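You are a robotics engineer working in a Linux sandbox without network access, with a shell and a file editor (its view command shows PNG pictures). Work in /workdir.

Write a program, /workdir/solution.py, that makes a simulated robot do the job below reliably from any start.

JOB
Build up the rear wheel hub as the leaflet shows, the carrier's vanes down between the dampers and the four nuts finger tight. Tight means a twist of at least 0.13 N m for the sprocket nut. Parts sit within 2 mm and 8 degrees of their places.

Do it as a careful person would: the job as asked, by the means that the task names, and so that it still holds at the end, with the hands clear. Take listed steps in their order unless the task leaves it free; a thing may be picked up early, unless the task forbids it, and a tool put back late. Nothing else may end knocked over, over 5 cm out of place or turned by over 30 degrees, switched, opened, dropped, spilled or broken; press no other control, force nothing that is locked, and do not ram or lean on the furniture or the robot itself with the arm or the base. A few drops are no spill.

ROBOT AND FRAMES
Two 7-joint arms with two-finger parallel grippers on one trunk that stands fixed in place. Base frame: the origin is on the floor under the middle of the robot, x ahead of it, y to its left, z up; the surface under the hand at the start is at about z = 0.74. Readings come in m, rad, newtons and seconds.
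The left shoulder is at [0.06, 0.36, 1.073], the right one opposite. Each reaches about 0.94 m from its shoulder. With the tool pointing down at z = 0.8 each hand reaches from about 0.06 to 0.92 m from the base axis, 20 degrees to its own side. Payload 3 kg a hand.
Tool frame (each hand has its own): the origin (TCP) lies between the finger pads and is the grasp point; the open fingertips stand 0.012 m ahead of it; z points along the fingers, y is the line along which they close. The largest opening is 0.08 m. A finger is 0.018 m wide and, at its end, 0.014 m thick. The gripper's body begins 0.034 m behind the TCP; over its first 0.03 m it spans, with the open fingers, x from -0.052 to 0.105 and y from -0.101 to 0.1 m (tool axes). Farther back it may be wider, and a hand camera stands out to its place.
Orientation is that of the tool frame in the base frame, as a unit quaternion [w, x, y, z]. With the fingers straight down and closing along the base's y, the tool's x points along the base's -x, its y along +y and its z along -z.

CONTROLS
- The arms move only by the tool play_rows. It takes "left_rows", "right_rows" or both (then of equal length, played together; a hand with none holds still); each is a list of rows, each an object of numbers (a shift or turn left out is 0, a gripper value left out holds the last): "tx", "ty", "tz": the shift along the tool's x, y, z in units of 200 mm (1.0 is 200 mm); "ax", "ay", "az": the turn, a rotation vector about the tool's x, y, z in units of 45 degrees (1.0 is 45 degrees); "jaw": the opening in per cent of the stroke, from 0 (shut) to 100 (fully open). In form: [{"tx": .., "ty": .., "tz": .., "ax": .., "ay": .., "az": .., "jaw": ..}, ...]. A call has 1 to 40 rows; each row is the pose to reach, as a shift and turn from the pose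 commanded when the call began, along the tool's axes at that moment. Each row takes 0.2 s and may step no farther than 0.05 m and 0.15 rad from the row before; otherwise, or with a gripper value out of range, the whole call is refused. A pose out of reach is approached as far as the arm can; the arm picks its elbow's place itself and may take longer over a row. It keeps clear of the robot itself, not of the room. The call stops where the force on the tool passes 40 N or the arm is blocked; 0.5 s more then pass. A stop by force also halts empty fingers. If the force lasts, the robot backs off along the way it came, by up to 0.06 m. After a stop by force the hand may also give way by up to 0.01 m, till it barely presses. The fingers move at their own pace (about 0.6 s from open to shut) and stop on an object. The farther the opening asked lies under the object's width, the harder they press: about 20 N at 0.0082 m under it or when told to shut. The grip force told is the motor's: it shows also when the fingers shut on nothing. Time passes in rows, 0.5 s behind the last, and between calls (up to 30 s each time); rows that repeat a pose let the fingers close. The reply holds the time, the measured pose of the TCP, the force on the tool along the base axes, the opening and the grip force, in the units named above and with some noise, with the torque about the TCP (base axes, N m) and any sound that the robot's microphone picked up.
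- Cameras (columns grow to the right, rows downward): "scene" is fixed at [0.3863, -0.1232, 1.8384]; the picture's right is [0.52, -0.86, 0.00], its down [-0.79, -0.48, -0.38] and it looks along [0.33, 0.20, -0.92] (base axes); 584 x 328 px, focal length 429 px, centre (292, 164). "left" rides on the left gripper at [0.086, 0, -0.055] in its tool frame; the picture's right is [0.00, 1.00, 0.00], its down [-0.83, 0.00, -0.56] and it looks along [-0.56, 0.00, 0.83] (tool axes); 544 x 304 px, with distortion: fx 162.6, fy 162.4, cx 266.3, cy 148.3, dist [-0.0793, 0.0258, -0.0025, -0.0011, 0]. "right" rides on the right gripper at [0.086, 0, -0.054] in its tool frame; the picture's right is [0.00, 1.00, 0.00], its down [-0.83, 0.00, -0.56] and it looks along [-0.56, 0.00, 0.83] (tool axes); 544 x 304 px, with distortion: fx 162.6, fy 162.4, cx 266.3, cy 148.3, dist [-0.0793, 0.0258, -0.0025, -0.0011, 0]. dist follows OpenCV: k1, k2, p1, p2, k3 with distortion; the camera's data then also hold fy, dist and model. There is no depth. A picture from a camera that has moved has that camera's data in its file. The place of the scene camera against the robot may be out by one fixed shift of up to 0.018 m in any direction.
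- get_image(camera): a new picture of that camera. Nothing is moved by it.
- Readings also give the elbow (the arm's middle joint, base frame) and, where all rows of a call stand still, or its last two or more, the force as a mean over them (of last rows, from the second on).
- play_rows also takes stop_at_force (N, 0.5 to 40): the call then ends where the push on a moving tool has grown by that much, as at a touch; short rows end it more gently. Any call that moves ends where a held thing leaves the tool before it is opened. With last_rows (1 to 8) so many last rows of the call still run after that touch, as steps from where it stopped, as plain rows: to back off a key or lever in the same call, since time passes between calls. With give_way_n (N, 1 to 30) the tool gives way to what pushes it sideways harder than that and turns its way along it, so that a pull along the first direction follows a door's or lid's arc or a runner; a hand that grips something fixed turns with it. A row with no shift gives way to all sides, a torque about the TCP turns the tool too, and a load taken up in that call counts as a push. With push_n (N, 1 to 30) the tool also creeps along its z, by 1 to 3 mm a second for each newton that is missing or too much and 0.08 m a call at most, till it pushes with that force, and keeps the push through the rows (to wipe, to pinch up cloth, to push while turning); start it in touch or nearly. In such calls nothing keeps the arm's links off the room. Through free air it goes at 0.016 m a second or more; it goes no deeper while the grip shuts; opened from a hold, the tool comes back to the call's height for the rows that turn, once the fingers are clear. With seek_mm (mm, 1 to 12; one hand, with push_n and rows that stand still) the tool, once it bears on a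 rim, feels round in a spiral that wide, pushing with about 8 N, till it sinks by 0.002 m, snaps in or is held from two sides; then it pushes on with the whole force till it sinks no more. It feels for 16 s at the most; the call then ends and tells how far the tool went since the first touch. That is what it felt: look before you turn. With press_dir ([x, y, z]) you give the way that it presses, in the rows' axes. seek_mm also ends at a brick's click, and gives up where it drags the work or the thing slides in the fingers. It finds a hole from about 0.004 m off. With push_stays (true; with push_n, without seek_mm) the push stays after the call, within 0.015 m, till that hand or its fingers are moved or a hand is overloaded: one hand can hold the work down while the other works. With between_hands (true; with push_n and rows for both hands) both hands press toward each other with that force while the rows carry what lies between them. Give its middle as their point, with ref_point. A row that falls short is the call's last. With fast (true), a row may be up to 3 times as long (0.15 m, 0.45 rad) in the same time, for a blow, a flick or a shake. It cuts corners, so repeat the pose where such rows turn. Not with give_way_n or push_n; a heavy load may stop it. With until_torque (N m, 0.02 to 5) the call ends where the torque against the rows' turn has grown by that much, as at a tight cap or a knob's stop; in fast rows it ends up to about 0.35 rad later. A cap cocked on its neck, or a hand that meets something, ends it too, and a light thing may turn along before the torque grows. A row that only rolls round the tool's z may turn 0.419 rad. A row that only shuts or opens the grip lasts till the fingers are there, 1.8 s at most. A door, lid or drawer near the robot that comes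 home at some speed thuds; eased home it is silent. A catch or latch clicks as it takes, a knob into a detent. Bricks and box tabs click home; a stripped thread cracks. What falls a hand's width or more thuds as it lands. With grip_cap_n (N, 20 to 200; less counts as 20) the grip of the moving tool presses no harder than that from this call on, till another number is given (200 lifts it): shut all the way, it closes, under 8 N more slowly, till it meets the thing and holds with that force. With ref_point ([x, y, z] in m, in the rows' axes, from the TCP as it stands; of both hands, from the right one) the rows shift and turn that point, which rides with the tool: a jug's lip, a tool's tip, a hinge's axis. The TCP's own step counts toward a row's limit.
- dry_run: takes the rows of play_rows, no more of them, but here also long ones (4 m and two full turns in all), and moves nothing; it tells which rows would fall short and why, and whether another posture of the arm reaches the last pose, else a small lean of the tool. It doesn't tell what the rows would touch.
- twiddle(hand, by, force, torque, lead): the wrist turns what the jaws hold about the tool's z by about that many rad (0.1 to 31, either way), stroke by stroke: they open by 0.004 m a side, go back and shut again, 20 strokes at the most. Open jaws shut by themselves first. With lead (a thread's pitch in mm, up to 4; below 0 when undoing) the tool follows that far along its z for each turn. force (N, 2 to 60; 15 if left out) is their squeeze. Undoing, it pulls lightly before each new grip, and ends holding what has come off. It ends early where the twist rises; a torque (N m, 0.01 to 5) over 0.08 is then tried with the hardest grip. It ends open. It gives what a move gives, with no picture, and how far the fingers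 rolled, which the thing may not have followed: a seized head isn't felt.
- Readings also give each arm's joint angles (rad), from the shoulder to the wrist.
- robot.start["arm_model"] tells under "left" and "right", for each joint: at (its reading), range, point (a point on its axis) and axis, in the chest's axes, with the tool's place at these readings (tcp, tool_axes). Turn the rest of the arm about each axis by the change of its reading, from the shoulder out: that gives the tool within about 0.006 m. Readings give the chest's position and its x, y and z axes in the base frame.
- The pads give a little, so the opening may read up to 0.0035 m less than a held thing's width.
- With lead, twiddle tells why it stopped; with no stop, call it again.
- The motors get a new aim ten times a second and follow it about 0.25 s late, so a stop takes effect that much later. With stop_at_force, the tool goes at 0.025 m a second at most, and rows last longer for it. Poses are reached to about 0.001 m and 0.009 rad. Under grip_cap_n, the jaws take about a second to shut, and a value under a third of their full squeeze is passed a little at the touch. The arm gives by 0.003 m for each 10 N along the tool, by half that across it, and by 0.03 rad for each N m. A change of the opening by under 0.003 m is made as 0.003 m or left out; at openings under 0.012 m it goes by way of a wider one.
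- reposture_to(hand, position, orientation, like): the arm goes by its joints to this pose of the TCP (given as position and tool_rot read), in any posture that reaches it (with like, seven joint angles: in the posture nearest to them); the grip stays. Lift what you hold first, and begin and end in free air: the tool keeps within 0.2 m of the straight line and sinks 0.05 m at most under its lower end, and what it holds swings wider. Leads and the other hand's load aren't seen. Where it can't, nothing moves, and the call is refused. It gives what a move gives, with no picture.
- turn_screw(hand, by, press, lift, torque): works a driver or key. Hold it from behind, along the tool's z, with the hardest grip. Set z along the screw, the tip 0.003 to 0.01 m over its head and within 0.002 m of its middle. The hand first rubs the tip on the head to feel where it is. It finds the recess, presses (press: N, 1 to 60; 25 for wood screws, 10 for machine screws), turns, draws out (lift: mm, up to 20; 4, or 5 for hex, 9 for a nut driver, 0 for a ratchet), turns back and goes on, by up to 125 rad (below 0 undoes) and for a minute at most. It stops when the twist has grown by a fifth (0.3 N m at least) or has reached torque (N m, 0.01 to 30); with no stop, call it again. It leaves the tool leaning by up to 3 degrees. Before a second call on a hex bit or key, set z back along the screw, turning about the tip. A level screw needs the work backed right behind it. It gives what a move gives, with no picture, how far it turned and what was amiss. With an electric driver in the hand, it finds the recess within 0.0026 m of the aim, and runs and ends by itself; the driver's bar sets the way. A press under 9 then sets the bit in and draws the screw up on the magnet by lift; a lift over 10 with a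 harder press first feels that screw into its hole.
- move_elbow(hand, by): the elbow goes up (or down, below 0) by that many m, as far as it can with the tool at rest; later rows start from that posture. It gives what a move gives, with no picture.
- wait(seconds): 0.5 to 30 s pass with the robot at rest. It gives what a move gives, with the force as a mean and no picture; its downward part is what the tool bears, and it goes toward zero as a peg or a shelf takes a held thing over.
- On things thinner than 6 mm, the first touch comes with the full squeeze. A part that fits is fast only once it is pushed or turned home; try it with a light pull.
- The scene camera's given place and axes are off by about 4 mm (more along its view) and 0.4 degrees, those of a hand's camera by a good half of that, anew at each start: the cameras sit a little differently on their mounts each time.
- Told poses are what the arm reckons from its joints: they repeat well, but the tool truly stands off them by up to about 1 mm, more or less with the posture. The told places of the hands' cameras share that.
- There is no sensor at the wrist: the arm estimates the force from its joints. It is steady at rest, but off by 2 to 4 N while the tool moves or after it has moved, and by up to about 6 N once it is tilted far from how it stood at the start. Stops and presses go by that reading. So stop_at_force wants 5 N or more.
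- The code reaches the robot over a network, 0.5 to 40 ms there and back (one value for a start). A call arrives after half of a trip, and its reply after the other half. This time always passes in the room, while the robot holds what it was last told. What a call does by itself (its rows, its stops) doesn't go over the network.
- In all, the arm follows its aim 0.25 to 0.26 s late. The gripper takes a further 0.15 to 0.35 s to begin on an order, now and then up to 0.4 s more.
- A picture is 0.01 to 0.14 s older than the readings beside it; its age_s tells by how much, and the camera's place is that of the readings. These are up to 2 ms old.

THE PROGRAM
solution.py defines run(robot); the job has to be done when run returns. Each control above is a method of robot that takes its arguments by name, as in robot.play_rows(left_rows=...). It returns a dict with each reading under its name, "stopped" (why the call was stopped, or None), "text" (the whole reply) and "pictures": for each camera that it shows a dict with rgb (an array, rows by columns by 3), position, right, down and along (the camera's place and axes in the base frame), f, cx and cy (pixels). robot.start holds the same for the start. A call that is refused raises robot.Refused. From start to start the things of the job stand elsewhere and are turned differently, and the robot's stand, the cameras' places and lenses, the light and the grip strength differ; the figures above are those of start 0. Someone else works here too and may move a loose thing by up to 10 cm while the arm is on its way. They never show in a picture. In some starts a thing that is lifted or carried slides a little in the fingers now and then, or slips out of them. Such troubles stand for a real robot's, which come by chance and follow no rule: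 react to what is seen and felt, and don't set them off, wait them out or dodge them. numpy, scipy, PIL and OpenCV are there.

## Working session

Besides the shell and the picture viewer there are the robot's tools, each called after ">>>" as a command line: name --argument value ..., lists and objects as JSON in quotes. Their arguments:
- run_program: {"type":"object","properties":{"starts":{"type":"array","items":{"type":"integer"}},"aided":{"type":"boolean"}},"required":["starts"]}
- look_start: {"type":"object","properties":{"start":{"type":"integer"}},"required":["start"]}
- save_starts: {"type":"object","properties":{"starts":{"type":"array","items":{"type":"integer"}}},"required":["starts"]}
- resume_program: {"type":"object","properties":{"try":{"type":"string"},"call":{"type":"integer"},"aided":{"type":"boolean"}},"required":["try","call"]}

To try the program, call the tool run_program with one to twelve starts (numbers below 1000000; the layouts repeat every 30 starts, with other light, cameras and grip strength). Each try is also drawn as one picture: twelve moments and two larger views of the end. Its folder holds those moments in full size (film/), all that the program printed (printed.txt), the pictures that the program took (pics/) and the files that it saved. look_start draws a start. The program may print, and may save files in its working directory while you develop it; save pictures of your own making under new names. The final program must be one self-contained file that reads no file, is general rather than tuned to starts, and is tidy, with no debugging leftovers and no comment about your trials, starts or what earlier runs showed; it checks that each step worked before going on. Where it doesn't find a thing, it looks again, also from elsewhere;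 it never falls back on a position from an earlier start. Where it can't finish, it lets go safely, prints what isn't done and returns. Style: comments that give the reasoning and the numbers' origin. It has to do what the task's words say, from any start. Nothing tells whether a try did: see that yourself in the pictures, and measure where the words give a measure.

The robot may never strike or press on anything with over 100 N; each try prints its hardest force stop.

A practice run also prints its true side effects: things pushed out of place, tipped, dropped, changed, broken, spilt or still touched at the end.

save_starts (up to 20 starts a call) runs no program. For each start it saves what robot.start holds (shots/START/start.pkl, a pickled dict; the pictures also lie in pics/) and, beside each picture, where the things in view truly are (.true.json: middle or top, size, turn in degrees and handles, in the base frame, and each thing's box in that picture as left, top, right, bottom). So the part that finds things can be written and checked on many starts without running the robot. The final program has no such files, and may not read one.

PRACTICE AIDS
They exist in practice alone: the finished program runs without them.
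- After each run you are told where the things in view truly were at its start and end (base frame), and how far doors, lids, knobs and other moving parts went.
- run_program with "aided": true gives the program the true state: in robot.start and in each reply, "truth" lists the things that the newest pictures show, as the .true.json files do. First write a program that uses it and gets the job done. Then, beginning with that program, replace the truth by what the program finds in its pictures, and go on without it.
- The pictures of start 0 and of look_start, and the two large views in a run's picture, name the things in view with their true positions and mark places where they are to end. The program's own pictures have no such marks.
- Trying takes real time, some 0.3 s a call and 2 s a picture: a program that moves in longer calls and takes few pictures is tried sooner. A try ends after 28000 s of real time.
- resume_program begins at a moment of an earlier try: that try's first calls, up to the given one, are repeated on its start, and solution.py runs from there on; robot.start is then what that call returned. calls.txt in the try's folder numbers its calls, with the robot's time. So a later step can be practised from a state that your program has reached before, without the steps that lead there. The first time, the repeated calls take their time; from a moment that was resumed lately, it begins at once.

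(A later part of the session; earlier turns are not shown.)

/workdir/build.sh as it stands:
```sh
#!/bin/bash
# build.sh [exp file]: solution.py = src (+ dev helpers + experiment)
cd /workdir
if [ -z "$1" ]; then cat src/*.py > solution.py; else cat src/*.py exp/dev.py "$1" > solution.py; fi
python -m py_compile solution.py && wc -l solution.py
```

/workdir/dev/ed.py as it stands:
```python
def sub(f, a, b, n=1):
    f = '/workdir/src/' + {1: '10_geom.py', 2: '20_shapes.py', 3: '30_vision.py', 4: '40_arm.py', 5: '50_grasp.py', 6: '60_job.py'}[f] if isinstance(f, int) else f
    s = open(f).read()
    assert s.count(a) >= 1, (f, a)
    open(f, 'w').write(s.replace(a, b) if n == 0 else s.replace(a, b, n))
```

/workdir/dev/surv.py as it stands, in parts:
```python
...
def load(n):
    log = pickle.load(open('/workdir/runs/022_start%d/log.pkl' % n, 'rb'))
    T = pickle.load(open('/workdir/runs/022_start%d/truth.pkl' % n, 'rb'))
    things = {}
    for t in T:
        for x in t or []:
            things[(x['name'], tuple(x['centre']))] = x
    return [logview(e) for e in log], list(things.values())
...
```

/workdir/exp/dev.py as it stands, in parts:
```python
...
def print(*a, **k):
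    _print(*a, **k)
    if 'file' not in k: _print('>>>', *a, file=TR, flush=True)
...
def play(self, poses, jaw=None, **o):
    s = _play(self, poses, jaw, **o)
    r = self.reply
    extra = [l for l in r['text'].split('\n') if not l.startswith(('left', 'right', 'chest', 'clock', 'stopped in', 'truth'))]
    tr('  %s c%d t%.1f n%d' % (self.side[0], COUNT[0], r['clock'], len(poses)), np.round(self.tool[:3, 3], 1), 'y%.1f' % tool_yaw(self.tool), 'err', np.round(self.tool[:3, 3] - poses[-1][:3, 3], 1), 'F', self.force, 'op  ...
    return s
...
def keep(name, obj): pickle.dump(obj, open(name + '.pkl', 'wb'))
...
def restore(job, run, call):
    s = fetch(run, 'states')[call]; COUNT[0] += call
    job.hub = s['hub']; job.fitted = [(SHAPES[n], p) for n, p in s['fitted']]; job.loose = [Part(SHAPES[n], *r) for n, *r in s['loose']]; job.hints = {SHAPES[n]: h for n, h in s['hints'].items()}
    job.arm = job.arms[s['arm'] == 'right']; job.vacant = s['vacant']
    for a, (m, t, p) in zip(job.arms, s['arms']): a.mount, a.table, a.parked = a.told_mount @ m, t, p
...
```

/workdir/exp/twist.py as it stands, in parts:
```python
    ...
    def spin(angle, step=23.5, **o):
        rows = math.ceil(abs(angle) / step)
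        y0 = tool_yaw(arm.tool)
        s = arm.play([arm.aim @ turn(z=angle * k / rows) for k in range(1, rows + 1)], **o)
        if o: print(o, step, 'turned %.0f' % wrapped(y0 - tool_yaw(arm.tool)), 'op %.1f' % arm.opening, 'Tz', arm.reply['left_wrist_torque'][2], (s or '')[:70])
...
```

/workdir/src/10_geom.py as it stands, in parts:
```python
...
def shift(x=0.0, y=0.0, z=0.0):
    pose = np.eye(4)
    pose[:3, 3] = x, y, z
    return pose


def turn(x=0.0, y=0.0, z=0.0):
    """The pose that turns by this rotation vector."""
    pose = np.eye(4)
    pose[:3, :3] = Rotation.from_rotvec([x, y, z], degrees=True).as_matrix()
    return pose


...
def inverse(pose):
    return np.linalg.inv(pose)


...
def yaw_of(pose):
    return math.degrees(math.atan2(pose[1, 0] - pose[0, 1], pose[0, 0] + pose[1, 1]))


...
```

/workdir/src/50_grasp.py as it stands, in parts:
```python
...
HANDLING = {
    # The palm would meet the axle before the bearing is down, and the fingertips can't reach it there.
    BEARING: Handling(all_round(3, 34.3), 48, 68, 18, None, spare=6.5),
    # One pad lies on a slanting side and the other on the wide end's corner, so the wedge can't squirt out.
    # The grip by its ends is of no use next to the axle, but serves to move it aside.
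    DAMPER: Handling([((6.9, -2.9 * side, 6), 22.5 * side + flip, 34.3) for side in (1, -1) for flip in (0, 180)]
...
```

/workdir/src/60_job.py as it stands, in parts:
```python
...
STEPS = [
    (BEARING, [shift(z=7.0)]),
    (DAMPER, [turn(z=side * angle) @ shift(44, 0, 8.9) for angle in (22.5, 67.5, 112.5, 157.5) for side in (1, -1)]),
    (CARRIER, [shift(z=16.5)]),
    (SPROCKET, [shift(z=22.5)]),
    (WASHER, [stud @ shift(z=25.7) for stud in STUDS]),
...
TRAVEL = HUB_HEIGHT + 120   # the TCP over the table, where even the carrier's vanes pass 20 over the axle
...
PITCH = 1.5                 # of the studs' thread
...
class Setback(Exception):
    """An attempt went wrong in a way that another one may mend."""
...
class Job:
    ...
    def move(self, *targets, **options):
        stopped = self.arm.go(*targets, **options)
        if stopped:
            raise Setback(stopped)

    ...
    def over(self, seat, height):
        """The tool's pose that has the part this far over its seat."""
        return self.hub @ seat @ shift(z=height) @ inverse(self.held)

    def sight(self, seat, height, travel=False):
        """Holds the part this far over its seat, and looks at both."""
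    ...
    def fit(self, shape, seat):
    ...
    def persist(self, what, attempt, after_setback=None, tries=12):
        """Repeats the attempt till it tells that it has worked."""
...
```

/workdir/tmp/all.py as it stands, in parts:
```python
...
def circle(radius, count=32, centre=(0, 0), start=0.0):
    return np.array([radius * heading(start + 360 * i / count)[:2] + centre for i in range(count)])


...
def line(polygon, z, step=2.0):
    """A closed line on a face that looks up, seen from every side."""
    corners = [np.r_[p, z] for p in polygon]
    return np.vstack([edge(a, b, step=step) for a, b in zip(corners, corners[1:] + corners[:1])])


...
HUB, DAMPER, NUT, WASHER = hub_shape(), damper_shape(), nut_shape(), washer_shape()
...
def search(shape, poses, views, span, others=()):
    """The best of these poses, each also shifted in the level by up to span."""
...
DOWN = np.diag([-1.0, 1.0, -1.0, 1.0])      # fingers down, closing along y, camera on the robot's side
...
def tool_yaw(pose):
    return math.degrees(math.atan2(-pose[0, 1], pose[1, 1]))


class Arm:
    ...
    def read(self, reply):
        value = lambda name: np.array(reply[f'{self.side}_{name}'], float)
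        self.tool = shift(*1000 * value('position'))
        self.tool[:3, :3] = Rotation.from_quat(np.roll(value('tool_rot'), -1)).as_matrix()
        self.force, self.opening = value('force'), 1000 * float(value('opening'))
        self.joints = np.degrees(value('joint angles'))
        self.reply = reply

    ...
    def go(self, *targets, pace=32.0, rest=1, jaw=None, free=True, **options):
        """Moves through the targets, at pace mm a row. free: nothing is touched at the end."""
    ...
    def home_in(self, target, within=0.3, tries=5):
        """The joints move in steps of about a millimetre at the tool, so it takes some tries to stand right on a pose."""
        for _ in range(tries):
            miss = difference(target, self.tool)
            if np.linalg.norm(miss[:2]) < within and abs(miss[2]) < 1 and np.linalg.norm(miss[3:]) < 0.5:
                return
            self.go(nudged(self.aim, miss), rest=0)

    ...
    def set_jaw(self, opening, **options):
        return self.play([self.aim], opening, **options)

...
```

```bash
cd /workdir/dev && python - <<'EOF'
from ed import sub
sub(6, '''    def spin(self, angle, sink=0.0):
        rows = math.ceil(abs(angle) / 23.5)     # a row may roll by 24 degrees
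        stopped = self.arm.play([self.arm.aim @ shift(z=sink * k / rows) @ turn(z=angle * k / rows) for k in range(1, rows + 1)])
        if stopped:
            raise Setback(stopped)
''', '''    def spin(self, angle, sink=0.0, **options):
        """Rolls the hand. Tells whether the twist has stopped it."""
        rows = math.ceil(abs(angle) / 23.5)     # a row may roll by 24 degrees
        poses = [self.arm.aim @ shift(z=sink * k / rows) @ turn(z=angle * k / rows) for k in range(1, rows + 1)]
        stopped = self.arm.play(poses, **options)
        if stopped and 'torque' not in stopped:
            raise Setback(stopped)
        return bool(stopped)
''')
sub(6, '''        That takes the grip (about 20 N) times the nut's side (9.8 mm): 0.2 N m, and more with friction.
        """
        arm, height, tight = self.arm, HANDLING[NUT].release, 0
''', '''        That takes the grip (about 20 N) times the nut's side (9.8 mm): 0.2 N m, and more with friction.
        The twist that the wrist tells is too noisy to go by alone, but one more stroke has to confirm it.
        """
        arm, height, stays_put = self.arm, HANDLING[NUT].release, False
''')
sub(6, '''        for stroke in range(20):
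            # Read at two angles 30 degrees apart, one of which is near a corner.
            openings = []
            for angle in (150, 30) if height < 3 else (180,):
                self.spin(angle, PITCH * angle / 360)
                openings.append(arm.opening)
            tight = tight + 1 if max(openings) > flats + 1.2 else 0
            arm.set_jaw(25)
            if tight == 2:
                return
''', '''        for _ in range(22):     # 13 half turns take it down
            tight = False
            if stays_put:
                tight, stays_put = self.spin(180, until_torque=TIGHT), False
            else:
                # Toward the end the opening is read at two angles 30 degrees apart, one of which is near a corner.
                for angle in (150, 30) if height < 3 else (180,):
                    self.spin(angle, PITCH * angle / 360)
                    stays_put |= arm.opening > flats + 1.2
            arm.set_jaw(25)
            if tight:
                return
''')
sub(6, '''PITCH = 1.5                 # of the studs' thread
''', '''PITCH = 1.5                 # of the studs' thread
TIGHT = 0.16                # N m: a quarter more than the job asks of a nut
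''')
EOF
cd /workdir; grep -n '>>>' runs/027_start59/trace.txt runs/027_start49/trace.txt; n=$(grep -n 'does not go in' runs/027_start59/trace.txt | head -1 | cut -d: -f1); sed -n "$((n-58)),$((n+48))p" runs/027_start59/trace.txt | cut -c1-170
```

```text
runs/027_start59/trace.txt:480:>>> Trying again to fit a damper: the damper does not go in
runs/027_start59/trace.txt:1290:>>> The hub is built up and the nuts are tight.
runs/027_start59/trace.txt:1291:>>> real 1263 s, sim 1316 s, 890 calls, 128 looks
runs/027_start49/trace.txt:178:>>> Trying again to fit a damper: the damper is not where it was
runs/027_start49/trace.txt:401:>>> Trying again to fit a damper: the damper does not go in
runs/027_start49/trace.txt:1291:>>> The hub is built up and the nuts are tight.
runs/027_start49/trace.txt:1292:>>> real 1288 s, sim 1342 s, 889 calls, 130 looks
  l c243 t410.7 n3 [629.1  13.4 902. ] y48.7 err [ 0.4  0.1 -0.5] F [ 0.8  0.6 -1.2] op 0.0/25   
  l c244 t415.2 n20 [659.6 233.5 901.9] y-110.5 err [-0.2 -0.1 -0.6] F [-0.5 -0.5 -1.1] op 79.6/0   
  l c245 t417.7 n10 [666.7 288.4 818.5] y-149.9 err [-0.8 -0.2 -0.8] F [-0.2  0.5 -1.3] op 79.6/0   
 look 55 take call 246
   fit#324 damper examine [55] [695.11 311.17 769.35] yaw 7.18 lean [ 0.   -0.01] q 1.00
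   fit#325 damper examine [55] [694.78 311.05 768.53] yaw 7.41 lean [-0.1 -0. ] q 1.00
  l c247 t419.3 n4 [702.3 309.3 800.5] y-150.5 err [-0.   0.1  0.2] F [-1.2  0.5 -0.1] op 47.6/0   
 look 56 take call 248
   fit#326 damper examine [55, 56] [695.19 311.09 769.19] yaw 7.00 lean [-0.    0.02] q 1.00
   fit#327 damper examine [55, 56] [695.04 311.03 768.94] yaw 7.06 lean [-0.07  0.03] q 1.00
  l c249 t421.9 n10 [702.9 308.8 775.6] y-150.5 err [ 0.5 -0.3  0.4] F [-0.3  0.8  0.4] op 47.6/0 {'stop_at_force': 7}  
   lower -> 0.41
  l c250 t423.5 n1 [703.  308.9 775.7] y-150.5 err [ 0.4 -0.1  0.4] F [-0.1  0.6  0.5] op 33.5/34   
 look 57 take call 251
   fit#328 damper see_load [57] [-0.05  0.47 -0.35] yaw 157.50 lean [-0.01 -0.04] q 0.92
  l c252 t424.7 n3 [702.5 309.1 800.8] y-150.5 err [-0.1  0.1  0.5] F [-0.2  2.3 -1.5] op 33.5/33   
  l c253 t426.0 n4 [702.4 309.4 927.1] y-150.5 err [-0.2  0.4 -0.4] F [-0.5  0.5 -1.2] op 33.5/33   
  l c254 t431.1 n23 [594.4  73.2 927.8] y4.0 err [-0.4 -0.   0.3] F [-0.7  1.2 -1. ] op 33.5/33   
 look 58 sight call 255
   fit#329 damper see_load [58] [ 0.    0.   -0.08] yaw 157.50 lean [0.03 0.25] q 0.64
   fit#330 hub see_hub [58] [642.86  54.45 807.5 ] yaw 3.93 lean [-0.7   0.12] q 0.80
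  l c256 t432.9 n4 [594.9  73.5 855.4] y3.9 err [-0.3  0.6 -0.4] F [-0.1  1.6 -1. ] op 33.5/32   
 look 59 sight call 257
   fit#331 damper see_load [59] [ 0.    0.02 -0.12] yaw 157.50 lean [-0.23 -0.2 ] q 0.51
   fit#332 hub see_hub [59] [642.61  54.61 807.58] yaw 3.83 lean [-0.87 -0.11] q 0.75
  l c258 t434.2 n2 [595.1  73.6 851.7] y3.9 err [0.1 0.5 0.7] F [-0.2  0.9  0.4] op 33.5/33   
  l c259 t434.9 n1 [595.3  73.  850.6] y3.4 err [0.4 0.2 0.1] F [-1.2  1.8  1. ] op 33.5/33   
  l c260 t436.8 n7 [595.2  73.1 840. ] y3.4 err [ 0.2 -0.   0. ] F [0.  1.3 0.9] op 33.5/32 {'stop_at_force': 7}  
   lower -> 0.03
  l c261 t438.2 n4 [594.9  72.4 837.1] y4.0 err [-0.1 -0.7  4.6] F [ 0.6  0.8 -0.4] op 33.5/33 {'stop_at_force': 7} stopped in row 4 (left hand): the force on the tool ch
  l c262 t439.3 n3 [594.7  72.4 836.4] y4.0 err [-0.3 -0.7  3.9] F [-0.8  1.   0.3] op 33.5/33 {'stop_at_force': 7} stopped in row 3 (left hand): the force on the tool ch
   lower -> 3.93
  l c263 t440.4 n3 [594.6  72.3 855.7] y4.0 err [-0.1 -0.1 -0.3] F [-1.1  1.7 -1.1] op 33.5/33   
  l c264 t441.3 n2 [595.4  73.1 857. ] y4.0 err [ 0.4 -0.   1. ] F [-1.1  1.4 -0.2] op 33.5/33   
 look 60 sight call 265
   fit#333 damper see_load [60] [0.01 0.01 0.12] yaw 157.50 lean [-0.33  0.1 ] q 0.42
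   fit#334 hub see_hub [60] [642.87  54.29 808.11] yaw 3.83 lean [-0.87 -0.13] q 0.75
  l c266 t442.6 n2 [595.7  73.  851.1] y4.0 err [0.5 0.2 0.2] F [-0.4  0.8  0.3] op 33.5/33   
  l c267 t443.3 n1 [594.9  72.4 850.6] y3.6 err [-0.  -0.3 -0.1] F [ 0.2  0.9 -1.5] op 33.5/33   
  l c268 t444.0 n1 [595.6  73.2 850.7] y4.0 err [ 0.3  0.1 -0.3] F [-0.2  0.2 -0.9] op 33.5/34   
  l c269 t444.7 n1 [595.1  72.5 850.9] y3.7 err [ 0.2 -0.2 -0.2] F [-0.2  0.5 -0.5] op 33.5/33   
  l c270 t446.6 n7 [594.7  72.5 840.4] y3.7 err [-0.5 -0.3  0.5] F [-0.7  1.7  1.1] op 33.5/33 {'stop_at_force': 7}  
   lower -> 0.54
  l c271 t447.7 n4 [595.5  73.2 837.4] y3.7 err [0.3 0.4 5. ] F [-0.2  0.4  0.4] op 33.5/33 {'stop_at_force': 7} stopped in row 3 (left hand): the force on the tool chang
  l c272 t448.8 n3 [595.4  73.3 837.2] y3.7 err [0.2 0.5 4.8] F [-1.6  1.  -0.2] op 33.5/33 {'stop_at_force': 7} stopped in row 3 (left hand): the force on the tool chang
   lower -> 4.84
  l c273 t449.9 n3 [595.1  73.  855.5] y3.7 err [-0.3 -0.3 -0.4] F [-0.6  1.2 -1.3] op 33.5/32   
  l c274 t450.8 n2 [595.1  73.  855.4] y3.7 err [-0.1  0.2 -0.5] F [-0.6  1.4 -1.1] op 33.5/34   
 look 61 sight call 275
   fit#335 damper see_load [61] [ 0.    0.02 -0.11] yaw 157.50 lean [-0.06  0.08] q 0.53
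   fit#336 hub see_hub [61] [642.92  54.41 807.89] yaw 3.83 lean [-1.12 -0.15] q 0.76
  l c276 t452.0 n2 [595.2  72.9 851. ] y3.7 err [-0.1 -0.   0. ] F [0.7 0.2 0. ] op 33.5/33   
  l c277 t454.0 n7 [595.9  72.6 840.4] y4.0 err [ 0.6 -0.3  0.4] F [0.3 0.7 0.7] op 33.5/33 {'stop_at_force': 7}  
   lower -> 0.43
  l c278 t455.3 n4 [595.8  72.6 837.8] y4.0 err [ 0.5 -0.3  5.3] F [-0.5  1.5  0. ] op 33.5/34 {'stop_at_force': 7} stopped in row 4 (left hand): the force on the tool ch
  l c279 t456.4 n3 [595.7  72.6 837.6] y4.0 err [ 0.4 -0.3  5.1] F [-1.   0.6 -0.2] op 33.5/32 {'stop_at_force': 7} stopped in row 3 (left hand): the force on the tool ch
   lower -> 5.13
  l c280 t457.5 n3 [595.5  72.7 855.6] y4.0 err [-0.2  0.1 -0.4] F [ 1.4  0.7 -1. ] op 33.5/33   
>>> Trying again to fit a damper: the damper does not go in
  l c281 t458.6 n3 [595.3  72.9 927.7] y4.0 err [-0.2  0.2  0.2] F [ 0.1  0.7 -0.8] op 33.5/33   
  l c282 t464.6 n27 [702.4 309.7 791.2] y-150.1 err [-0.1  0.  -0.1] F [-0.6  1.2 -1.2] op 33.5/33   
  l c283 t466.3 n6 [702.6 309.5 776.6] y-150.6 err [ 0.1 -0.2  0.3] F [-0.7  1.2  0.5] op 33.5/33 {'stop_at_force': 7}  
   lower -> 0.34
  l c284 t467.2 n1 [702.6 309.5 776.6] y-150.6 err [ 0.1 -0.1  0.2] F [-0.6  1.2  0.7] op 43.7/0   
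  l c285 t468.7 n5 [703.3 309.3 902.8] y-150.6 err [ 0.8 -0.3  0.3] F [ 0.2  0.4 -0.8] op 43.7/0   
== fit damper [-41.  17.   9.] call 285 real 420 loose hub0 bea0 dam2 car1 spr1 was4 nut4 col1
  l c286 t471.1 n9 [664.9 428.2 820.9] y-157.9 err [0.5 0.  0.1] F [-0.4  0.6  0.7] op 79.6/0   
 look 62 take call 287
   fit#337 damper examine [62] [695.15 446.77 769.42] yaw 0.09 lean [-0.03  0.  ] q 0.99
   fit#338 damper examine [62] [694.8  446.7  768.53] yaw 0.35 lean [-0.12  0.02] q 0.99
  l c288 t472.7 n4 [701.9 443.8 800.4] y-157.4 err [-0.2 -0.1 -0. ] F [ 0.1  0.6 -0.7] op 47.6/0   
 look 63 take call 289
   fit#339 damper examine [62, 63] [695.11 446.71 769.  ] yaw 0.15 lean [-0.04  0.03] q 0.99
   fit#340 damper examine [62, 63] [694.98 446.67 768.77] yaw 0.22 lean [-0.1   0.04] q 0.99
  l c290 t475.4 n10 [702.1 443.5 775.5] y-157.4 err [ 0.1 -0.3  0.5] F [ 0.4  0.7 -0.4] op 47.6/0 {'stop_at_force': 7}  
   lower -> 0.50
  l c291 t477.2 n1 [702.1 443.8 775.6] y-157.4 err [0.1 0.1 0.4] F [0.2 0.6 2.2] op 33.5/33   
 look 64 take call 292
   fit#341 damper see_load [64] [-0.04  0.61 -0.32] yaw 157.50 lean [-0.15  0.3 ] q 0.92
  l c293 t478.4 n3 [701.9 444.4 800.4] y-157.3 err [-0.1  0.7  0.2] F [0.5 1.1 0.4] op 33.5/32   
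  l c294 t479.7 n4 [701.2 444.1 928. ] y-157.3 err [-0.8  0.4  0.5] F [ 0.1  1.9 -1.6] op 33.5/33   
  l c295 t485.0 n24 [595.2  73.2 926.4] y3.7 err [-0.4  0.4 -1.1] F [0.6 0.9 0.2] op 33.5/33   
 look 65 sight call 296
   fit#342 damper see_load [65] [ 0.    0.01 -0.07] yaw 157.50 lean [-0.21 -0.23] q 0.62
   fit#343 hub see_hub [65] [642.71  54.5  807.31] yaw 3.92 lean [-0.49  0.07] q 0.80
  l c297 t486.7 n4 [594.7  73.1 855.3] y4.0 err [-0.7  0.2 -0.6] F [-1.2  1.4 -0.4] op 33.5/33   
 look 66 sight call 298
   fit#344 damper see_load [66] [ 0.    0.02 -0.  ] yaw 157.50 lean [0.03 0.15] q 0.51
   fit#345 hub see_hub [66] [642.72  54.8  807.54] yaw 3.82 lean [-1.03 -0.15] q 0.75
  l c299 t488.1 n2 [594.9  73.  851.4] y4.0 err [-0.6 -0.2  0.5] F [-1.3  1.1 -0.9] op 33.5/32   
  l c300 t488.8 n1 [595.4  73.6 850.5] y3.6 err [-0.4  0.2 -0.1] F [-0.7  0.8  0.5] op 33.5/33   
  l c301 t489.5 n1 [596.3  72.8 851.4] y4.0 err [ 0.4 -0.2  0.4] F [0.1 1.  0.7] op 33.5/33   
  l c302 t490.2 n1 [595.3  73.1 851.1] y4.0 err [ 0.3 -0.3  0.6] F [-0.1  0.8  0.1] op 33.5/33   
  l c303 t492.1 n7 [595.1  73.3 840.3] y4.0 err [-0.4  0.1  0.4] F [ 0.4  1.6 -0.6] op 33.5/33 {'stop_at_force': 7}  
   lower -> 0.39
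  l c304 t493.4 n4 [595.4  73.3 832.2] y3.7 err [-0.1  0.1 -0.2] F [-0.7  0.  -0.2] op 33.5/33 {'stop_at_force': 7}  
   lower -> -0.21
  l c305 t494.5 n1 [595.5  73.4 832.2] y3.7 err [ 0.1  0.2 -0.2] F [-0.6 -0.1  0.2] op 44.5/0   
  l c306 t495.4 n2 [600.6  68.8 841. ] y3.7 err [-0.4 -0.1  0.6] F [-0.4 -0.3 -1.5] op 44.5/0   
  l c307 t497.4 n4 [600.7  69.  840.8] y3.7 err [-0.3  0.1  0.4] F [-1.   0.8 -0.5] op 0.0/21   
  l c308 t499.3 n10 [601.1  68.8 828.5] y3.7 err [ 0.1 -0.1 12.1] F [0.7 0.1 1.4] op 0.0/22 {'stop_at_force': 7} stopped in row 7 (left hand): the force on the tool chang
  l c309 t500.2 n5 [601.   68.8 828.4] y3.7 err [-0.  -0.1 12. ] F [-0.1  0.7  0.1] op 0.0/21 {'stop_at_force': 7} stopped in row 2 (left hand): the force on the tool cha
   lower -> 12.00
   feel -> 0.00
== fit damper [-41. -17.   9.] call 309 real 443 loose hub0 bea0 dam1 car1 spr1 was4 nut4 col1
  l c310 t501.4 n3 [600.7  69.3 902. ] y3.7 err [-0.3  0.5 -0.5] F [-0.4  1.  -0.6] op 0.0/21   
  l c311 t506.0 n20 [651.1 273.6 902.8] y-155.8 err [ 0.4 -0.6  0.3] F [-1.9  0.6 -0.1] op 79.6/0   
```

```bash
cd /workdir && cat > dev/attempts.py <<'EOF'
import sys, re, glob, collections
tot = collections.defaultdict(list)
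for run in sorted(sum([glob.glob('/workdir/runs/%s*' % a) for a in sys.argv[1:]], [])):
    txt = open(run + '/trace.txt').read()
    for blk in txt.split('== fit ')[1:]:
        name = blk.split()[0]
        n = len(re.findall(r'look \d+ sight', blk))
        base = {'bearing': 1, 'carrier': 1}.get(name, 2)
        tot[name].append(n)
        if n > 2 or 'seek_mm' in blk:
            print(run[-11:], blk.split('\n')[0][:45], 'sights', n, 'seek' * blk.count('seek_mm'), re.findall(r'lower -> (\S+)', blk), re.findall('>>> (.*)', blk))
for k, v in tot.items(): print(k, collections.Counter(v))
EOF
python dev/attempts.py 026 027
```

```text
026_start38 collar [ 0.  0. 51.] call 797 real 1185 loose sights 3  ['0.59', '-0.43', '7.87', '0.23', '0.33', '12.20'] ['The hub is built up and the nuts are tight.', 'real 1223 s, sim 1307 s, 834 calls, 105 looks']
026_start50 washer [ 0. 54. 26.] call 346 real 493 loose  sights 3  ['-0.00', '8.40', '0.23', '0.33', '11.90'] []
026_start50 collar [ 0.  0. 51.] call 793 real 1183 loose sights 3  ['-0.02', '0.81', '7.51', '-0.38', '-0.08', '12.00'] ['The hub is built up and the nuts are tight.', 'real 1221 s, sim 1264 s, 827 calls, 104 looks']
026_start52 damper [-17.  41.   9.] call 171 real 268 loo sights 4  ['-0.05', '0.12', '4.62', '-0.47', '3.33', '-0.27', '4.83', '0.08'] ['Trying again to fit a damper: the damper does not go in']
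026_start52 damper [-41.  17.   9.] call 256 real 354 loo sights 4  ['-0.69', '-0.23', '5.17', '0.32', '5.62', '-0.00', '5.70', '0.01'] ['Trying again to fit a damper: the damper does not go in']
026_start52 damper [-41.  17.   9.] call 296 real 399 loo sights 3  ['-0.10', '0.13', '3.03', '-0.17', '-0.07', '11.90'] []
027_start49 damper [-17.  41.   9.] call 190 real 317 loo sights 4  ['-0.73', '0.32', '4.12', '0.02', '4.32', '0.23', '4.83', '0.01'] ['Trying again to fit a damper: the damper does not go in']
027_start54 washer [ -0. -54.  26.] call 396 real 594 loo sights 3 seek ['0.30', '8.74', '6.33', '-0.07', '12.30'] []
027_start59 damper [-17.  41.   9.] call 174 real 311 loo sights 4  ['0.67', '0.41', '4.11', '0.02', '2.32', '0.40', '0.10', '11.60'] []
027_start59 damper [-41.  17.   9.] call 242 real 376 loo sights 4  ['0.41', '0.03', '3.93', '0.54', '4.84', '0.43', '5.13', '0.34'] ['Trying again to fit a damper: the damper does not go in']
027_start60 damper [-41.  17.   9.] call 222 real 377 loo sights 4  ['-0.24', '0.43', '4.83', '-0.34', '4.36', '-0.02', '0.18', '11.90'] []
027_start60 collar [ 0.  0. 51.] call 802 real 1229 loose sights 3  ['-0.27', '4.92', '1.28', '1.78', '12.00'] ['The hub is built up and the nuts are tight.', 'real 1280 s, sim 1295 s, 845 calls, 125 looks']
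027_start65 damper [-17.  41.   9.] call 170 real 325 loo sights 3  ['0.52', '0.47', '5.07', '0.81', '-0.29', '12.00'] []
027_start65 damper [-41.  17.   9.] call 228 real 382 loo sights 3  ['-0.26', '0.29', '4.79', '-0.23', '-0.23', '11.90'] []
bearing Counter({2: 12})
damper Counter({2: 91, 4: 6, 0: 3, 3: 3})
carrier Counter({1: 12})
sprocket Counter({2: 12, 0: 2})
washer Counter({2: 46, 3: 2, 0: 1})
nut Counter({2: 48, 0: 3})
collar Counter({2: 9, 3: 3})
```

```bash
cd /workdir && cat > dev/seats.py <<'EOF'
import sys, re, glob, collections
rows = collections.defaultdict(list)
for run in sorted(sum([glob.glob('/workdir/runs/%s*' % a) for a in sys.argv[1:]], [])):
    txt = open(run + '/trace.txt').read()
    for blk in txt.split('== fit ')[1:]:
        if not blk.startswith('damper') or 'sight' not in blk: continue
        seat = blk[7:blk.index(']') + 1]
        hubs = re.findall(r'hub see_hub \S+ \[(.*?)\] yaw (\S+) lean \[(.*?)\] q (\S+)', blk)
        loads = re.findall(r'damper see_load \S+ \[(.*?)\] yaw (\S+)', blk)
        m = re.search(r'  ([lr]) c\d+ t\S+ n\d+ \[.*?\] y(\S+) .*\n look \d+ sight', blk)
        rows[seat].append('%s %s y%6s side %6s miss %-18s hub0 %s | hub1 %s yaw %s lean %s q%s  n%d' % (run[-2:], m[1], m[2], loads[0][1], loads[0][0], hubs[0][0][:14], hubs[1][0], hubs[1][1], hubs[1][2], hubs[1][3], len(hubs)))
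for k, v in rows.items():
    if '-' in k.split()[0] or '-' in k[:3]:
        print(k); print('\n'.join(v))
EOF
python dev/seats.py 026 027; cat dev/inhand.py
```

```text
[-17.  41.   9.]
36 l y -39.5 side 156.71 miss  0.6   0.23 -0.19  hub0 643.53 -38.89  | hub1 643.8  -38.73 806.67 yaw 5.23 lean 0.14 0.26 q0.74  n2
38 l y -41.5 side 156.26 miss  0.18  0.46 -0.27  hub0  639.79 -111.1 | hub1  639.92 -111.43  806.64 yaw 3.49 lean -0.03  0.54 q0.68  n2
50 l y -49.0 side 156.42 miss  0.26  0.61 -0.27  hub0  646.13 -105.7 | hub1  646.49 -105.93  806.85 yaw -4.48 lean -0.02  0.38 q0.69  n2
52 l y -41.9 side 155.99 miss -0.2   0.62 -0.2   hub0  640.92 -110.2 | hub1  641.32 -110.06  807.49 yaw 2.81 lean 0.03 0.36 q0.74  n4
52 l y -42.5 side 156.31 miss -0.    0.57 -0.34  hub0  641.2  -109.9 | hub1  641.38 -109.86  807.44 yaw 2.74 lean -0.    0.33 q0.73  n2
34 l y -59.1 side 157.50 miss  0.05  0.49 -0.24  hub0 639.68 -32.77  | hub1 640.1  -32.74 806.75 yaw -14.46 lean -0.09  0.23 q0.68  n2
49 l y -89.5 side -157.50 miss -0.   -0.23 -0.45  hub0 643.63  20.61  | hub1 643.6   19.98 807.28 yaw -0.19 lean -0.26  0.69 q0.68  n4
49 l y -90.3 side -157.50 miss  0.19 -0.21 -0.27  hub0 643.57  20.78  | hub1 643.39  20.27 807.11 yaw -0.16 lean -0.28  0.74 q0.67  n2
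54 l y -52.7 side 157.50 miss 0.32 0.47 0.01     hub0  643.5  -111.8 | hub1  643.69 -112.14  808.16 yaw -8.43 lean -0.2   0.38 q0.69  n2
58 l y -51.3 side 157.50 miss  0.04  0.45 -0.05  hub0  645.65 -108.8 | hub1  645.38 -108.42  807.36 yaw -7.16 lean -0.14  0.2  q0.69  n2
59 l y -41.5 side 157.50 miss  0.17  0.62 -0.08  hub0 642.22  54.91  | hub1 642.62  54.41 807.49 yaw 3.58 lean 0.1  0.69 q0.70  n4
60 l y -42.9 side 157.50 miss  0.29  0.6  -0.17  hub0 644.51  61.83  | hub1 644.56  61.65 806.98 yaw 1.80 lean -0.07  0.37 q0.75  n2
63 l y -52.5 side 157.50 miss -0.13  0.59 -0.42  hub0  643.88 -108.4 | hub1  643.82 -108.4   807.75 yaw -8.03 lean -0.09  0.47 q0.70  n2
65 l y -43.1 side 157.50 miss  0.17  0.6  -0.1   hub0  640.83 -110.0 | hub1  641.14 -110.34  807.35 yaw 1.61 lean -0.07  0.43 q0.75  n3
[-17. -41.   9.]
36 l y  49.9 side -156.67 miss  0.21 -0.12 -0.14  hub0 643.65 -38.72  | hub1 643.78 -38.32 806.98 yaw 5.73 lean -0.04 -0.66 q0.69  n2
38 l y  48.1 side -155.85 miss -0.44 -0.04 -0.13  hub0  640.46 -111.0 | hub1  640.42 -110.96  807.22 yaw 3.86 lean -0.21 -0.6  q0.75  n2
50 l y  40.6 side -156.55 miss  0.27  0.1  -0.27  hub0  646.35 -105.5 | hub1  646.45 -105.07  807.42 yaw -4.04 lean -0.21 -0.52 q0.71  n2
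52 l y  47.8 side -156.53 miss -0.07 -0.11 -0.2   hub0  641.58 -109.7 | hub1  641.2  -109.68  807.87 yaw 3.09 lean -0.27 -0.6  q0.74  n2
34 l y  30.3 side -157.50 miss  0.41 -0.66  0.09  hub0 640.78 -32.72  | hub1 640.81 -32.13 807.09 yaw -13.89 lean -0.22 -0.19 q0.71  n2
49 l y  44.9 side -157.50 miss  0.26 -0.3  -0.23  hub0 643.18  21.19  | hub1 643.26  21.27 807.71 yaw 0.28 lean -0.2  -0.53 q0.67  n2
54 l y  36.6 side -157.50 miss  0.37 -0.19 -0.21  hub0  643.88 -111.2 | hub1  643.95 -111.16  808.59 yaw -7.99 lean -0.39 -0.49 q0.61  n2
58 l y  37.4 side -157.50 miss  0.16 -0.24 -0.18  hub0  645.56 -108.2 | hub1  645.63 -107.8   807.7  yaw -6.55 lean -0.36 -0.49 q0.71  n2
59 l y  48.2 side -157.50 miss  0.03 -0.33 -0.25  hub0 642.35  54.7   | hub1 642.48  54.7  807.73 yaw 3.88 lean -0.1  -0.73 q0.78  n2
60 l y  46.7 side -157.50 miss  0.33 -0.41 -0.17  hub0 644.76  62.09  | hub1 644.22  62.45 807.34 yaw 2.17 lean -0.31 -0.63 q0.77  n2
63 l y  37.0 side -157.50 miss  0.08 -0.39 -0.18  hub0  644.19 -108.0 | hub1  644.03 -107.95  808.07 yaw -7.60 lean -0.27 -0.54 q0.74  n2
65 l y  46.2 side -157.50 miss  0.16 -0.48 -0.07  hub0  641.21 -109.7 | hub1  641.02 -109.54  807.89 yaw 1.90 lean -0.2 -0.6 q0.76  n2
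[-41.  17.   9.]
36 l y   5.4 side 156.91 miss  0.73  0.23 -0.27  hub0 643.95 -38.58  | hub1 644.34 -38.75 807.04 yaw 5.81 lean -0.92 -0.23 q0.66  n2
38 l y -41.0 side -156.23 miss  0.45 -0.07 -0.39  hub0  640.16 -111.3 | hub1  640.48 -111.27  806.77 yaw 3.88 lean -0.6   0.03 q0.78  n2
50 l y  -3.9 side 156.54 miss -0.09  0.39 -0.26  hub0  646.59 -105.7 | hub1  646.94 -105.65  807.48 yaw -3.95 lean -0.86  0.12 q0.70  n2
52 l y   2.9 side 156.19 miss -0.3   0.48 -0.38  hub0  641.73 -110.2 | hub1  641.53 -109.94  807.95 yaw 3.10 lean -1.05 -0.08 q0.71  n4
52 l y -41.8 side -155.97 miss  0.16 -0.14 -0.46  hub0  641.4  -109.8 | hub1  641.3  -109.93  807.63 yaw 3.12 lean -0.64  0.18 q0.80  n3
34 l y -14.0 side 157.50 miss  0.13  0.48 -0.17  hub0 640.51 -32.85  | hub1 640.52 -32.94 807.44 yaw -13.85 lean -0.73  0.38 q0.68  n2
49 l y   0.5 side 157.50 miss -0.04  0.45 -0.17  hub0 643.83  20.87  | hub1 644.18  20.9  808.02 yaw 0.08 lean -0.99  0.21 q0.73  n2
54 l y  -8.4 side 157.50 miss  0.23  0.55 -0.11  hub0  644.09 -112.0 | hub1  644.1  -111.87  808.47 yaw -7.76 lean -0.85  0.18 q0.70  n2
58 l y -52.0 side -157.50 miss  0.38 -0.32  0.05  hub0  645.72 -108.6 | hub1  645.84 -108.47  807.47 yaw -6.59 lean -0.76  0.17 q0.71  n2
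59 l y   4.0 side 157.50 miss -0.05  0.47 -0.35  hub0 642.86  54.45  | hub1 642.61  54.61 807.58 yaw 3.83 lean -0.87 -0.11 q0.75  n4
59 l y   3.7 side 157.50 miss -0.04  0.61 -0.32  hub0 642.71  54.5   | hub1 642.72  54.8  807.54 yaw 3.82 lean -1.03 -0.15 q0.75  n2
60 l y   1.9 side 157.50 miss  0.17  0.59 -0.23  hub0 644.98  61.72  | hub1 644.7   61.92 807.5  yaw 2.16 lean -1.06 -0.03 q0.78  n4
63 l y  -7.3 side 157.50 miss  0.14  0.72 -0.2   hub0  644.35 -108.5 | hub1  644.4  -108.22  808.08 yaw -7.39 lean -0.78  0.05 q0.74  n2
65 l y   1.9 side 157.50 miss  0.07  0.6  -0.2   hub0  641.37 -109.9 | hub1  641.6  -110.14  807.93 yaw 1.87 lean -1.03 -0.14 q0.76  n3
[-41. -17.   9.]
36 l y  50.9 side 157.04 miss  0.42  0.27 -0.1   hub0 643.85 -38.6   | hub1 644.28 -38.36 806.69 yaw 5.76 lean -0.67 -0.28 q0.73  n2
38 l y   3.6 side -156.34 miss  0.44 -0.09 -0.04  hub0  640.58 -111.3 | hub1  640.51 -110.95  807.21 yaw 3.96 lean -0.86 -0.22 q0.79  n2
50 l y  -4.1 side -156.12 miss  0.08 -0.09 -0.16  hub0  646.65 -105.6 | hub1  646.74 -105.25  807.37 yaw -4.10 lean -0.46  0.03 q0.68  n2
52 l y   3.2 side -156.03 miss  0.22 -0.21 -0.24  hub0  641.75 -109.8 | hub1  641.62 -109.81  808.07 yaw 3.12 lean -0.81 -0.09 q0.79  n2
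34 l y  30.9 side 157.50 miss  0.31  0.5  -0.05  hub0 640.72 -32.77  | hub1 641.02 -32.48 807.27 yaw -14.06 lean -0.78  0.19 q0.66  n2
49 l y  -0.1 side -157.50 miss  0.21 -0.25 -0.12  hub0 643.92  20.85  | hub1 643.87  21.15 807.76 yaw 0.50 lean -0.85  0.01 q0.69  n2
54 l y  -8.1 side -157.50 miss  0.65 -0.26  0.08  hub0  644.05 -111.8 | hub1  643.96 -111.83  808.41 yaw -7.98 lean -0.61  0.09 q0.55  n2
58 l y  -6.5 side -157.50 miss  0.12 -0.15 -0.19  hub0  646.12 -108.3 | hub1  645.99 -108.28  807.68 yaw -6.63 lean -0.75  0.05 q0.71  n2
59 l y   3.8 side -157.50 miss -0.14 -0.42 -0.56  hub0 642.51  54.82  | hub1 642.8   55.11 808.03 yaw 3.92 lean -1.04 -0.12 q0.79  n2
60 l y  47.2 side 157.50 miss  0.19  0.52 -0.2   hub0 644.98  61.77  | hub1 644.29  62.23 807.2  yaw 1.91 lean -0.96 -0.09 q0.80  n2
63 l y  -7.3 side -157.50 miss  0.02 -0.33 -0.21  hub0  644.34 -108.4 | hub1  644.4  -108.18  808.47 yaw -7.53 lean -0.83  0.01 q0.71  n2
65 l y  46.8 side 157.50 miss  0.17  0.68 -0.09  hub0  641.5  -109.8 | hub1  641.29 -109.86  807.63 yaw 1.77 lean -0.79 -0.12 q0.74  n2
# inhand.py run fit# ...: overlays of fits
from lib import *
SH = {s.name: s for s in (HUB, DAMPER, NUT, WASHER, COLLAR, BEARING, CARRIER, SPROCKET)}
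run = sys.argv[1]; L = getlog(run); F = pickle.load(open(glob.glob('/workdir/runs/%s*/fits.pkl' % run)[0], 'rb'))
ims = []
for k in map(int, sys.argv[2:]):
    f = F[k]
    for i, P in zip(f['views'], f['poses']):
        v = logview(L[i]); M = P @ inverse(v.pose); v.blinds = [carry_solid(M, b) for b in v.blinds]; v.pose = P
        ims.append(draw(v, SH[f['shape']], f['pose'], size=420, text='#%d v%d q%.2f' % (k, i, f['q'])))
show('/workdir/tmp/a.png', tile(ims, 3))
```

```bash
cd /workdir && grep -n '== fit damper' runs/027_start59/trace.txt | head -2; cat > exp/window.py <<'EOF'


def body_(robot):
    job = Job(robot); restore(job, '027_start59', CALL)
    _insert = Job.insert
    rec = []
    def insert(self, seat):
        arm = self.arm
        self.sight(seat, arm.table + TRAVEL - self.over(seat, 0)[2, 3], travel=True)
        self.sight(seat, 32.5)
        self.move(self.over(seat, 27), pace=10)
        out = []
        here = lambda: (inverse(self.hub @ seat) @ arm.tool @ self.held)
        for dx in (-1.6, -0.8, 0, 0.8, 1.6):
            for dy in (-1.6, -0.8, 0, 0.8, 1.6):
                s = seat @ shift(dx, dy)
                self.move(self.over(s, 18), pace=10)
                arm.home_in(self.over(s, 18), 0.4, 2)
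                a = here()
                arm.go(self.over(s, 10.5), pace=2, stop_at_force=7)
                b = here()
                out.append((*a[:2, 3], *b[:3, 3], yaw_of(b)))
                self.move(shift(z=18 - b[2, 3]) @ arm.aim, pace=10, rest=0)
        rec.append(dict(seat=seat, side=yaw_of(inverse(arm.tool @ self.held) @ arm.tool @ DOWN), out=np.array(out), yaw=tool_yaw(arm.tool), arm=arm.side))
        keep('window', rec)
        self.move(self.over(seat, 32.5), pace=10)
        _insert(self, seat)
    Job.insert = insert
    for seat in STEPS[1][1]:
        job.persist('fit a damper', lambda: job.fit(DAMPER, seat))
EOF
c=$(grep '== fit damper' runs/027_start59/trace.txt | head -1 | sed 's/.*call \([0-9]*\).*/\1/'); echo $c; sed -i "s/CALL/$c/" exp/window.py; ./build.sh exp/window.py
```

```text
162:== fit damper [41. 17.  9.] call 81 real 223 loose hub0 bea0 dam8 car1 spr1 was4 nut4 col1
200:== fit damper [ 41. -17.   9.] call 104 real 245 loose hub0 bea0 dam7 car1 spr1 was4 nut4 col1
81
1456 solution.py
```

>>> resume_program --try "027_start59" --call 81

```text
start 59: the program ran to its end; ended at 1808 s after 1561 calls; force stops 0; side effects: cd damper6 is still touched; picture: runs/030_start59/film.png
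truly, at the start (base frame, m): rear wheel hub middle [0.836, 0.055, 0.803], turned -86.0 degrees; wheel bearing middle [0.622, -0.268, 0.751], turned 10.0 degrees; rubber damper middle [0.633, 0.458, 0.756], turned -122.0 degrees; rubber damper middle [0.627, 0.379, 0.756], turned -6.0 degrees; rubber damper middle [0.627, 0.311, 0.756], turned 7.0 degrees; rubber damper middle [0.627, 0.243, 0.756], turned -2.0 degrees; rubber damper middle [0.695, 0.447, 0.756], turned 0.0 degrees; rubber damper middle [0.686, 0.395, 0.756], turned 85.0 degrees; rubber damper middle [0.695, 0.311, 0.756], turned 7.0 degrees; rubber damper middle [0.695, 0.243, 0.756], turned -2.0 degrees; sprocket carrier middle [0.656, -0.136, 0.767], turned -90.0 degrees; gold sprocket middle [0.786, -0.267, 0.767], turned -90.0 degrees; steel washer middle [0.825, 0.435, 0.753], turned -90.0 degrees; steel washer middle [0.825, 0.375, 0.753], turned -90.0 degrees; steel washer middle [0.825, 0.315, 0.753], turned -90.0 degrees; steel washer middle [0.825, 0.255, 0.753], turned -90.0 degrees
truly, at the end (base frame, m): rear wheel hub middle [0.643, 0.055, 0.803], turned -86.0 degrees; wheel bearing middle [0.643, 0.055, 0.807], turned 29.0 degrees; rubber damper middle [0.656, 0.096, 0.804], turned 71.0 degrees; rubber damper middle [0.622, 0.094, 0.804], turned 116.0 degrees; rubber damper middle [0.662, 0.015, 0.804], turned -63.0 degrees; rubber damper middle [0.682, 0.074, 0.804], turned 26.0 degrees; rubber damper middle [0.6, 0.068, 0.804], turned 161.0 degrees; rubber damper middle [0.628, 0.013, 0.804], turned -109.0 degrees; rubber damper middle [0.603, 0.035, 0.804], turned -154.0 degrees; rubber damper middle [0.684, 0.041, 0.804], turned -18.0 degrees; sprocket carrier middle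 [0.656, -0.136, 0.767], turned -90.0 degrees; gold sprocket middle [0.786, -0.267, 0.767], turned -90.0 degrees; steel washer middle [0.825, 0.435, 0.753], turned -90.0 degrees; steel washer middle [0.825, 0.375, 0.753], turned -90.0 degrees; steel washer middle [0.825, 0.315, 0.753], turned -90.0 degrees; steel washer middle [0.825, 0.255, 0.753], turned -90.0 degrees
Trying again to fit a damper: the damper does not go in
Trying again to fit a damper: the damper does not go in
Trying again to fit a damper: the damper does not go in
real 1151 s, sim 1808 s, 1642 calls, 83 looks
```

```bash
cd /workdir && cat > dev/window.py <<'EOF'
import pickle, sys, numpy as np
import cv2
rec = pickle.load(open('/workdir/runs/%s/window.pkl' % sys.argv[1], 'rb'))
ims = []
for r in rec:
    im = np.full((300, 300, 3), 255, np.uint8); P = lambda x, y: (int(150 + 50 * x), int(150 - 50 * y))
    for k in range(-2, 3):
        cv2.line(im, P(k, -3), P(k, 3), (200,) * 3 if k else (0,) * 3); cv2.line(im, P(-3, k), P(3, k), (200,) * 3 if k else (0,) * 3)
    for ax, ay, bx, by, bz, yaw in r['out']:
        ok = bz < 12.3
        cv2.line(im, P(ax, ay), P(bx, by), (150,) * 3); cv2.circle(im, P(bx, by), 5, (0, 160, 0) if ok else (0, 0, 255), -1)
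    s = r['seat']; ang = np.degrees(np.arctan2(s[1, 3], s[0, 3]))
    cv2.putText(im, '%s seat %.0f side %.0f yaw %.0f' % (r['arm'][0], ang, r['side'], r['yaw']), (3, 14), 0, 0.5, (0, 0, 0))
    ims.append(im)
    print(round(ang), np.round(r['out'][:, 4], 1), 'yaw err %.2f' % r['out'][:, 5].mean())
while len(ims) % 4: ims.append(ims[0] * 0)
cv2.imwrite('/workdir/tmp/a.png', np.vstack([np.hstack(ims[i:i + 4]) for i in range(0, len(ims), 4)]))
EOF
python dev/window.py 030_start59 | cut -c1-220; grep '>>>\|== fit' runs/030_start59/trace.txt | cut -c1-80
```

```text
22 [15.6 15.5 15.5 15.6 15.3 11.9 12.  13.7 13.7 13.9 10.7 10.1 10.2 10.3
 11.  10.2 10.1 10.4 10.5 10.7 13.  13.4 13.5 13.5 13.8] yaw err -0.01
-22 [15.5 15.1 15.2 14.9 15.2 13.5 14.9 15.1 14.8 13.2 13.  14.9 11.3 11.2
 12.7  9.9 10.1 10.7 10.  11.4 13.4 10.2 10.3 11.5 11.6] yaw err -0.02
68 [15.7 15.8 14.7 15.7 16.1 10.2 13.8 14.1 14.1 12.5 10.5 10.6 10.2 11.1
 12.  10.2 10.1 10.5 10.  12.  10.5 10.7 10.7 10.6 11.4] yaw err 0.04
-68 [15.5 15.1 14.9 14.6 14.5 14.4 14.5 14.5 14.4 14.5 14.4 14.3 14.4 12.9
 14.5 12.3 10.8 10.7 12.8 12.5 10.9 10.4 10.4 10.9 10.1] yaw err 0.02
112 [14.2 14.7 15.7 15.2 14.8 13.7 13.9 14.4  9.7 13.9 12.2 10.7 10.4 10.5
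 10.8 12.  10.4  9.9 10.  10.5 12.1 10.6 11.  11.  11.1] yaw err -0.04
-112 [14.1 10.  15.2 11.3 14.8 11.6 10.  10.4 14.1 12.3  9.7 10.4 10.7 11.
 13.2 10.3 10.6 10.5 10.3 12.9 10.  14.1 10.8 12.2 12.1] yaw err -0.01
158 [13.8 15.4 15.3 14.5 15.3 14.  13.8 11.1 14.3 13.6 10.6 10.7 10.5 11.8
 11.9 10.9 10.5 10.5 11.5 11.8 10.9 11.1 11.6 11.7 12.6] yaw err 0.06
158 [14.8 15.5 15.6 15.2 15.7 14.2 14.2 14.1 14.8 14.4 10.6 13.8 13.4 11.
 12.8  9.6 10.2 10.6 10.3 12.1 10.3 11.1 11.7 10.8 11.6] yaw err 0.01
158 [15.6 15.6 15.  15.5 14.9 10.2 14.6 14.5 14.1 13.6 10.2 10.1 10.6 13.4
 12.1  9.6 10.   9.9 11.8 11.3 10.1 10.  10.8 10.6 11.7] yaw err -0.03
158 [15.7 15.1 15.5 15.5 14.9 13.9 14.8 15.4 13.8 14.2 13.8 13.5 11.3 13.7
 13.1 10.9 10.2 10.3 11.6 12.2 10.5 11.   9.7 11.9 12. ] yaw err 0.08
-158 [15.4 15.4 14.6 14.  14.2 13.3 13.7 14.2 11.  13.6 11.8  9.9 10.2  9.8
 10.5 10.4 10.8 10.5 10.4 10.9 11.7 10.9 10.2 10.5 11. ] yaw err 0.02
== fit damper [41. 17.  9.] call 82 real 76 loose hub0 bea0 dam8 car1 spr1 was4 
== fit damper [ 41. -17.   9.] call 218 real 172 loose hub0 bea0 dam7 car1 spr1 
== fit damper [17. 41.  9.] call 351 real 268 loose hub0 bea0 dam6 car1 spr1 was
== fit damper [ 17. -41.   9.] call 492 real 374 loose hub0 bea0 dam5 car1 spr1 
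== fit damper [-17.  41.   9.] call 633 real 472 loose hub0 bea0 dam4 car1 spr1 
== fit damper [-17. -41.   9.] call 773 real 565 loose hub0 bea0 dam3 car1 spr1 
== fit damper [-41.  17.   9.] call 919 real 669 loose hub0 bea0 dam2 car1 spr1 
>>> Trying again to fit a damper: the damper does not go in
== fit damper [-41.  17.   9.] call 1069 real 780 loose hub0 bea0 dam2 car1 spr1
>>> Trying again to fit a damper: the damper does not go in
== fit damper [-41.  17.   9.] call 1219 real 874 loose hub0 bea0 dam2 car1 spr1
>>> Trying again to fit a damper: the damper does not go in
== fit damper [-41.  17.   9.] call 1371 real 975 loose hub0 bea0 dam2 car1 spr1
== fit damper [-41. -17.   9.] call 1505 real 1058 loose hub0 bea0 dam1 car1 spr
>>> real 1151 s, sim 1808 s, 1642 calls, 83 looks
```

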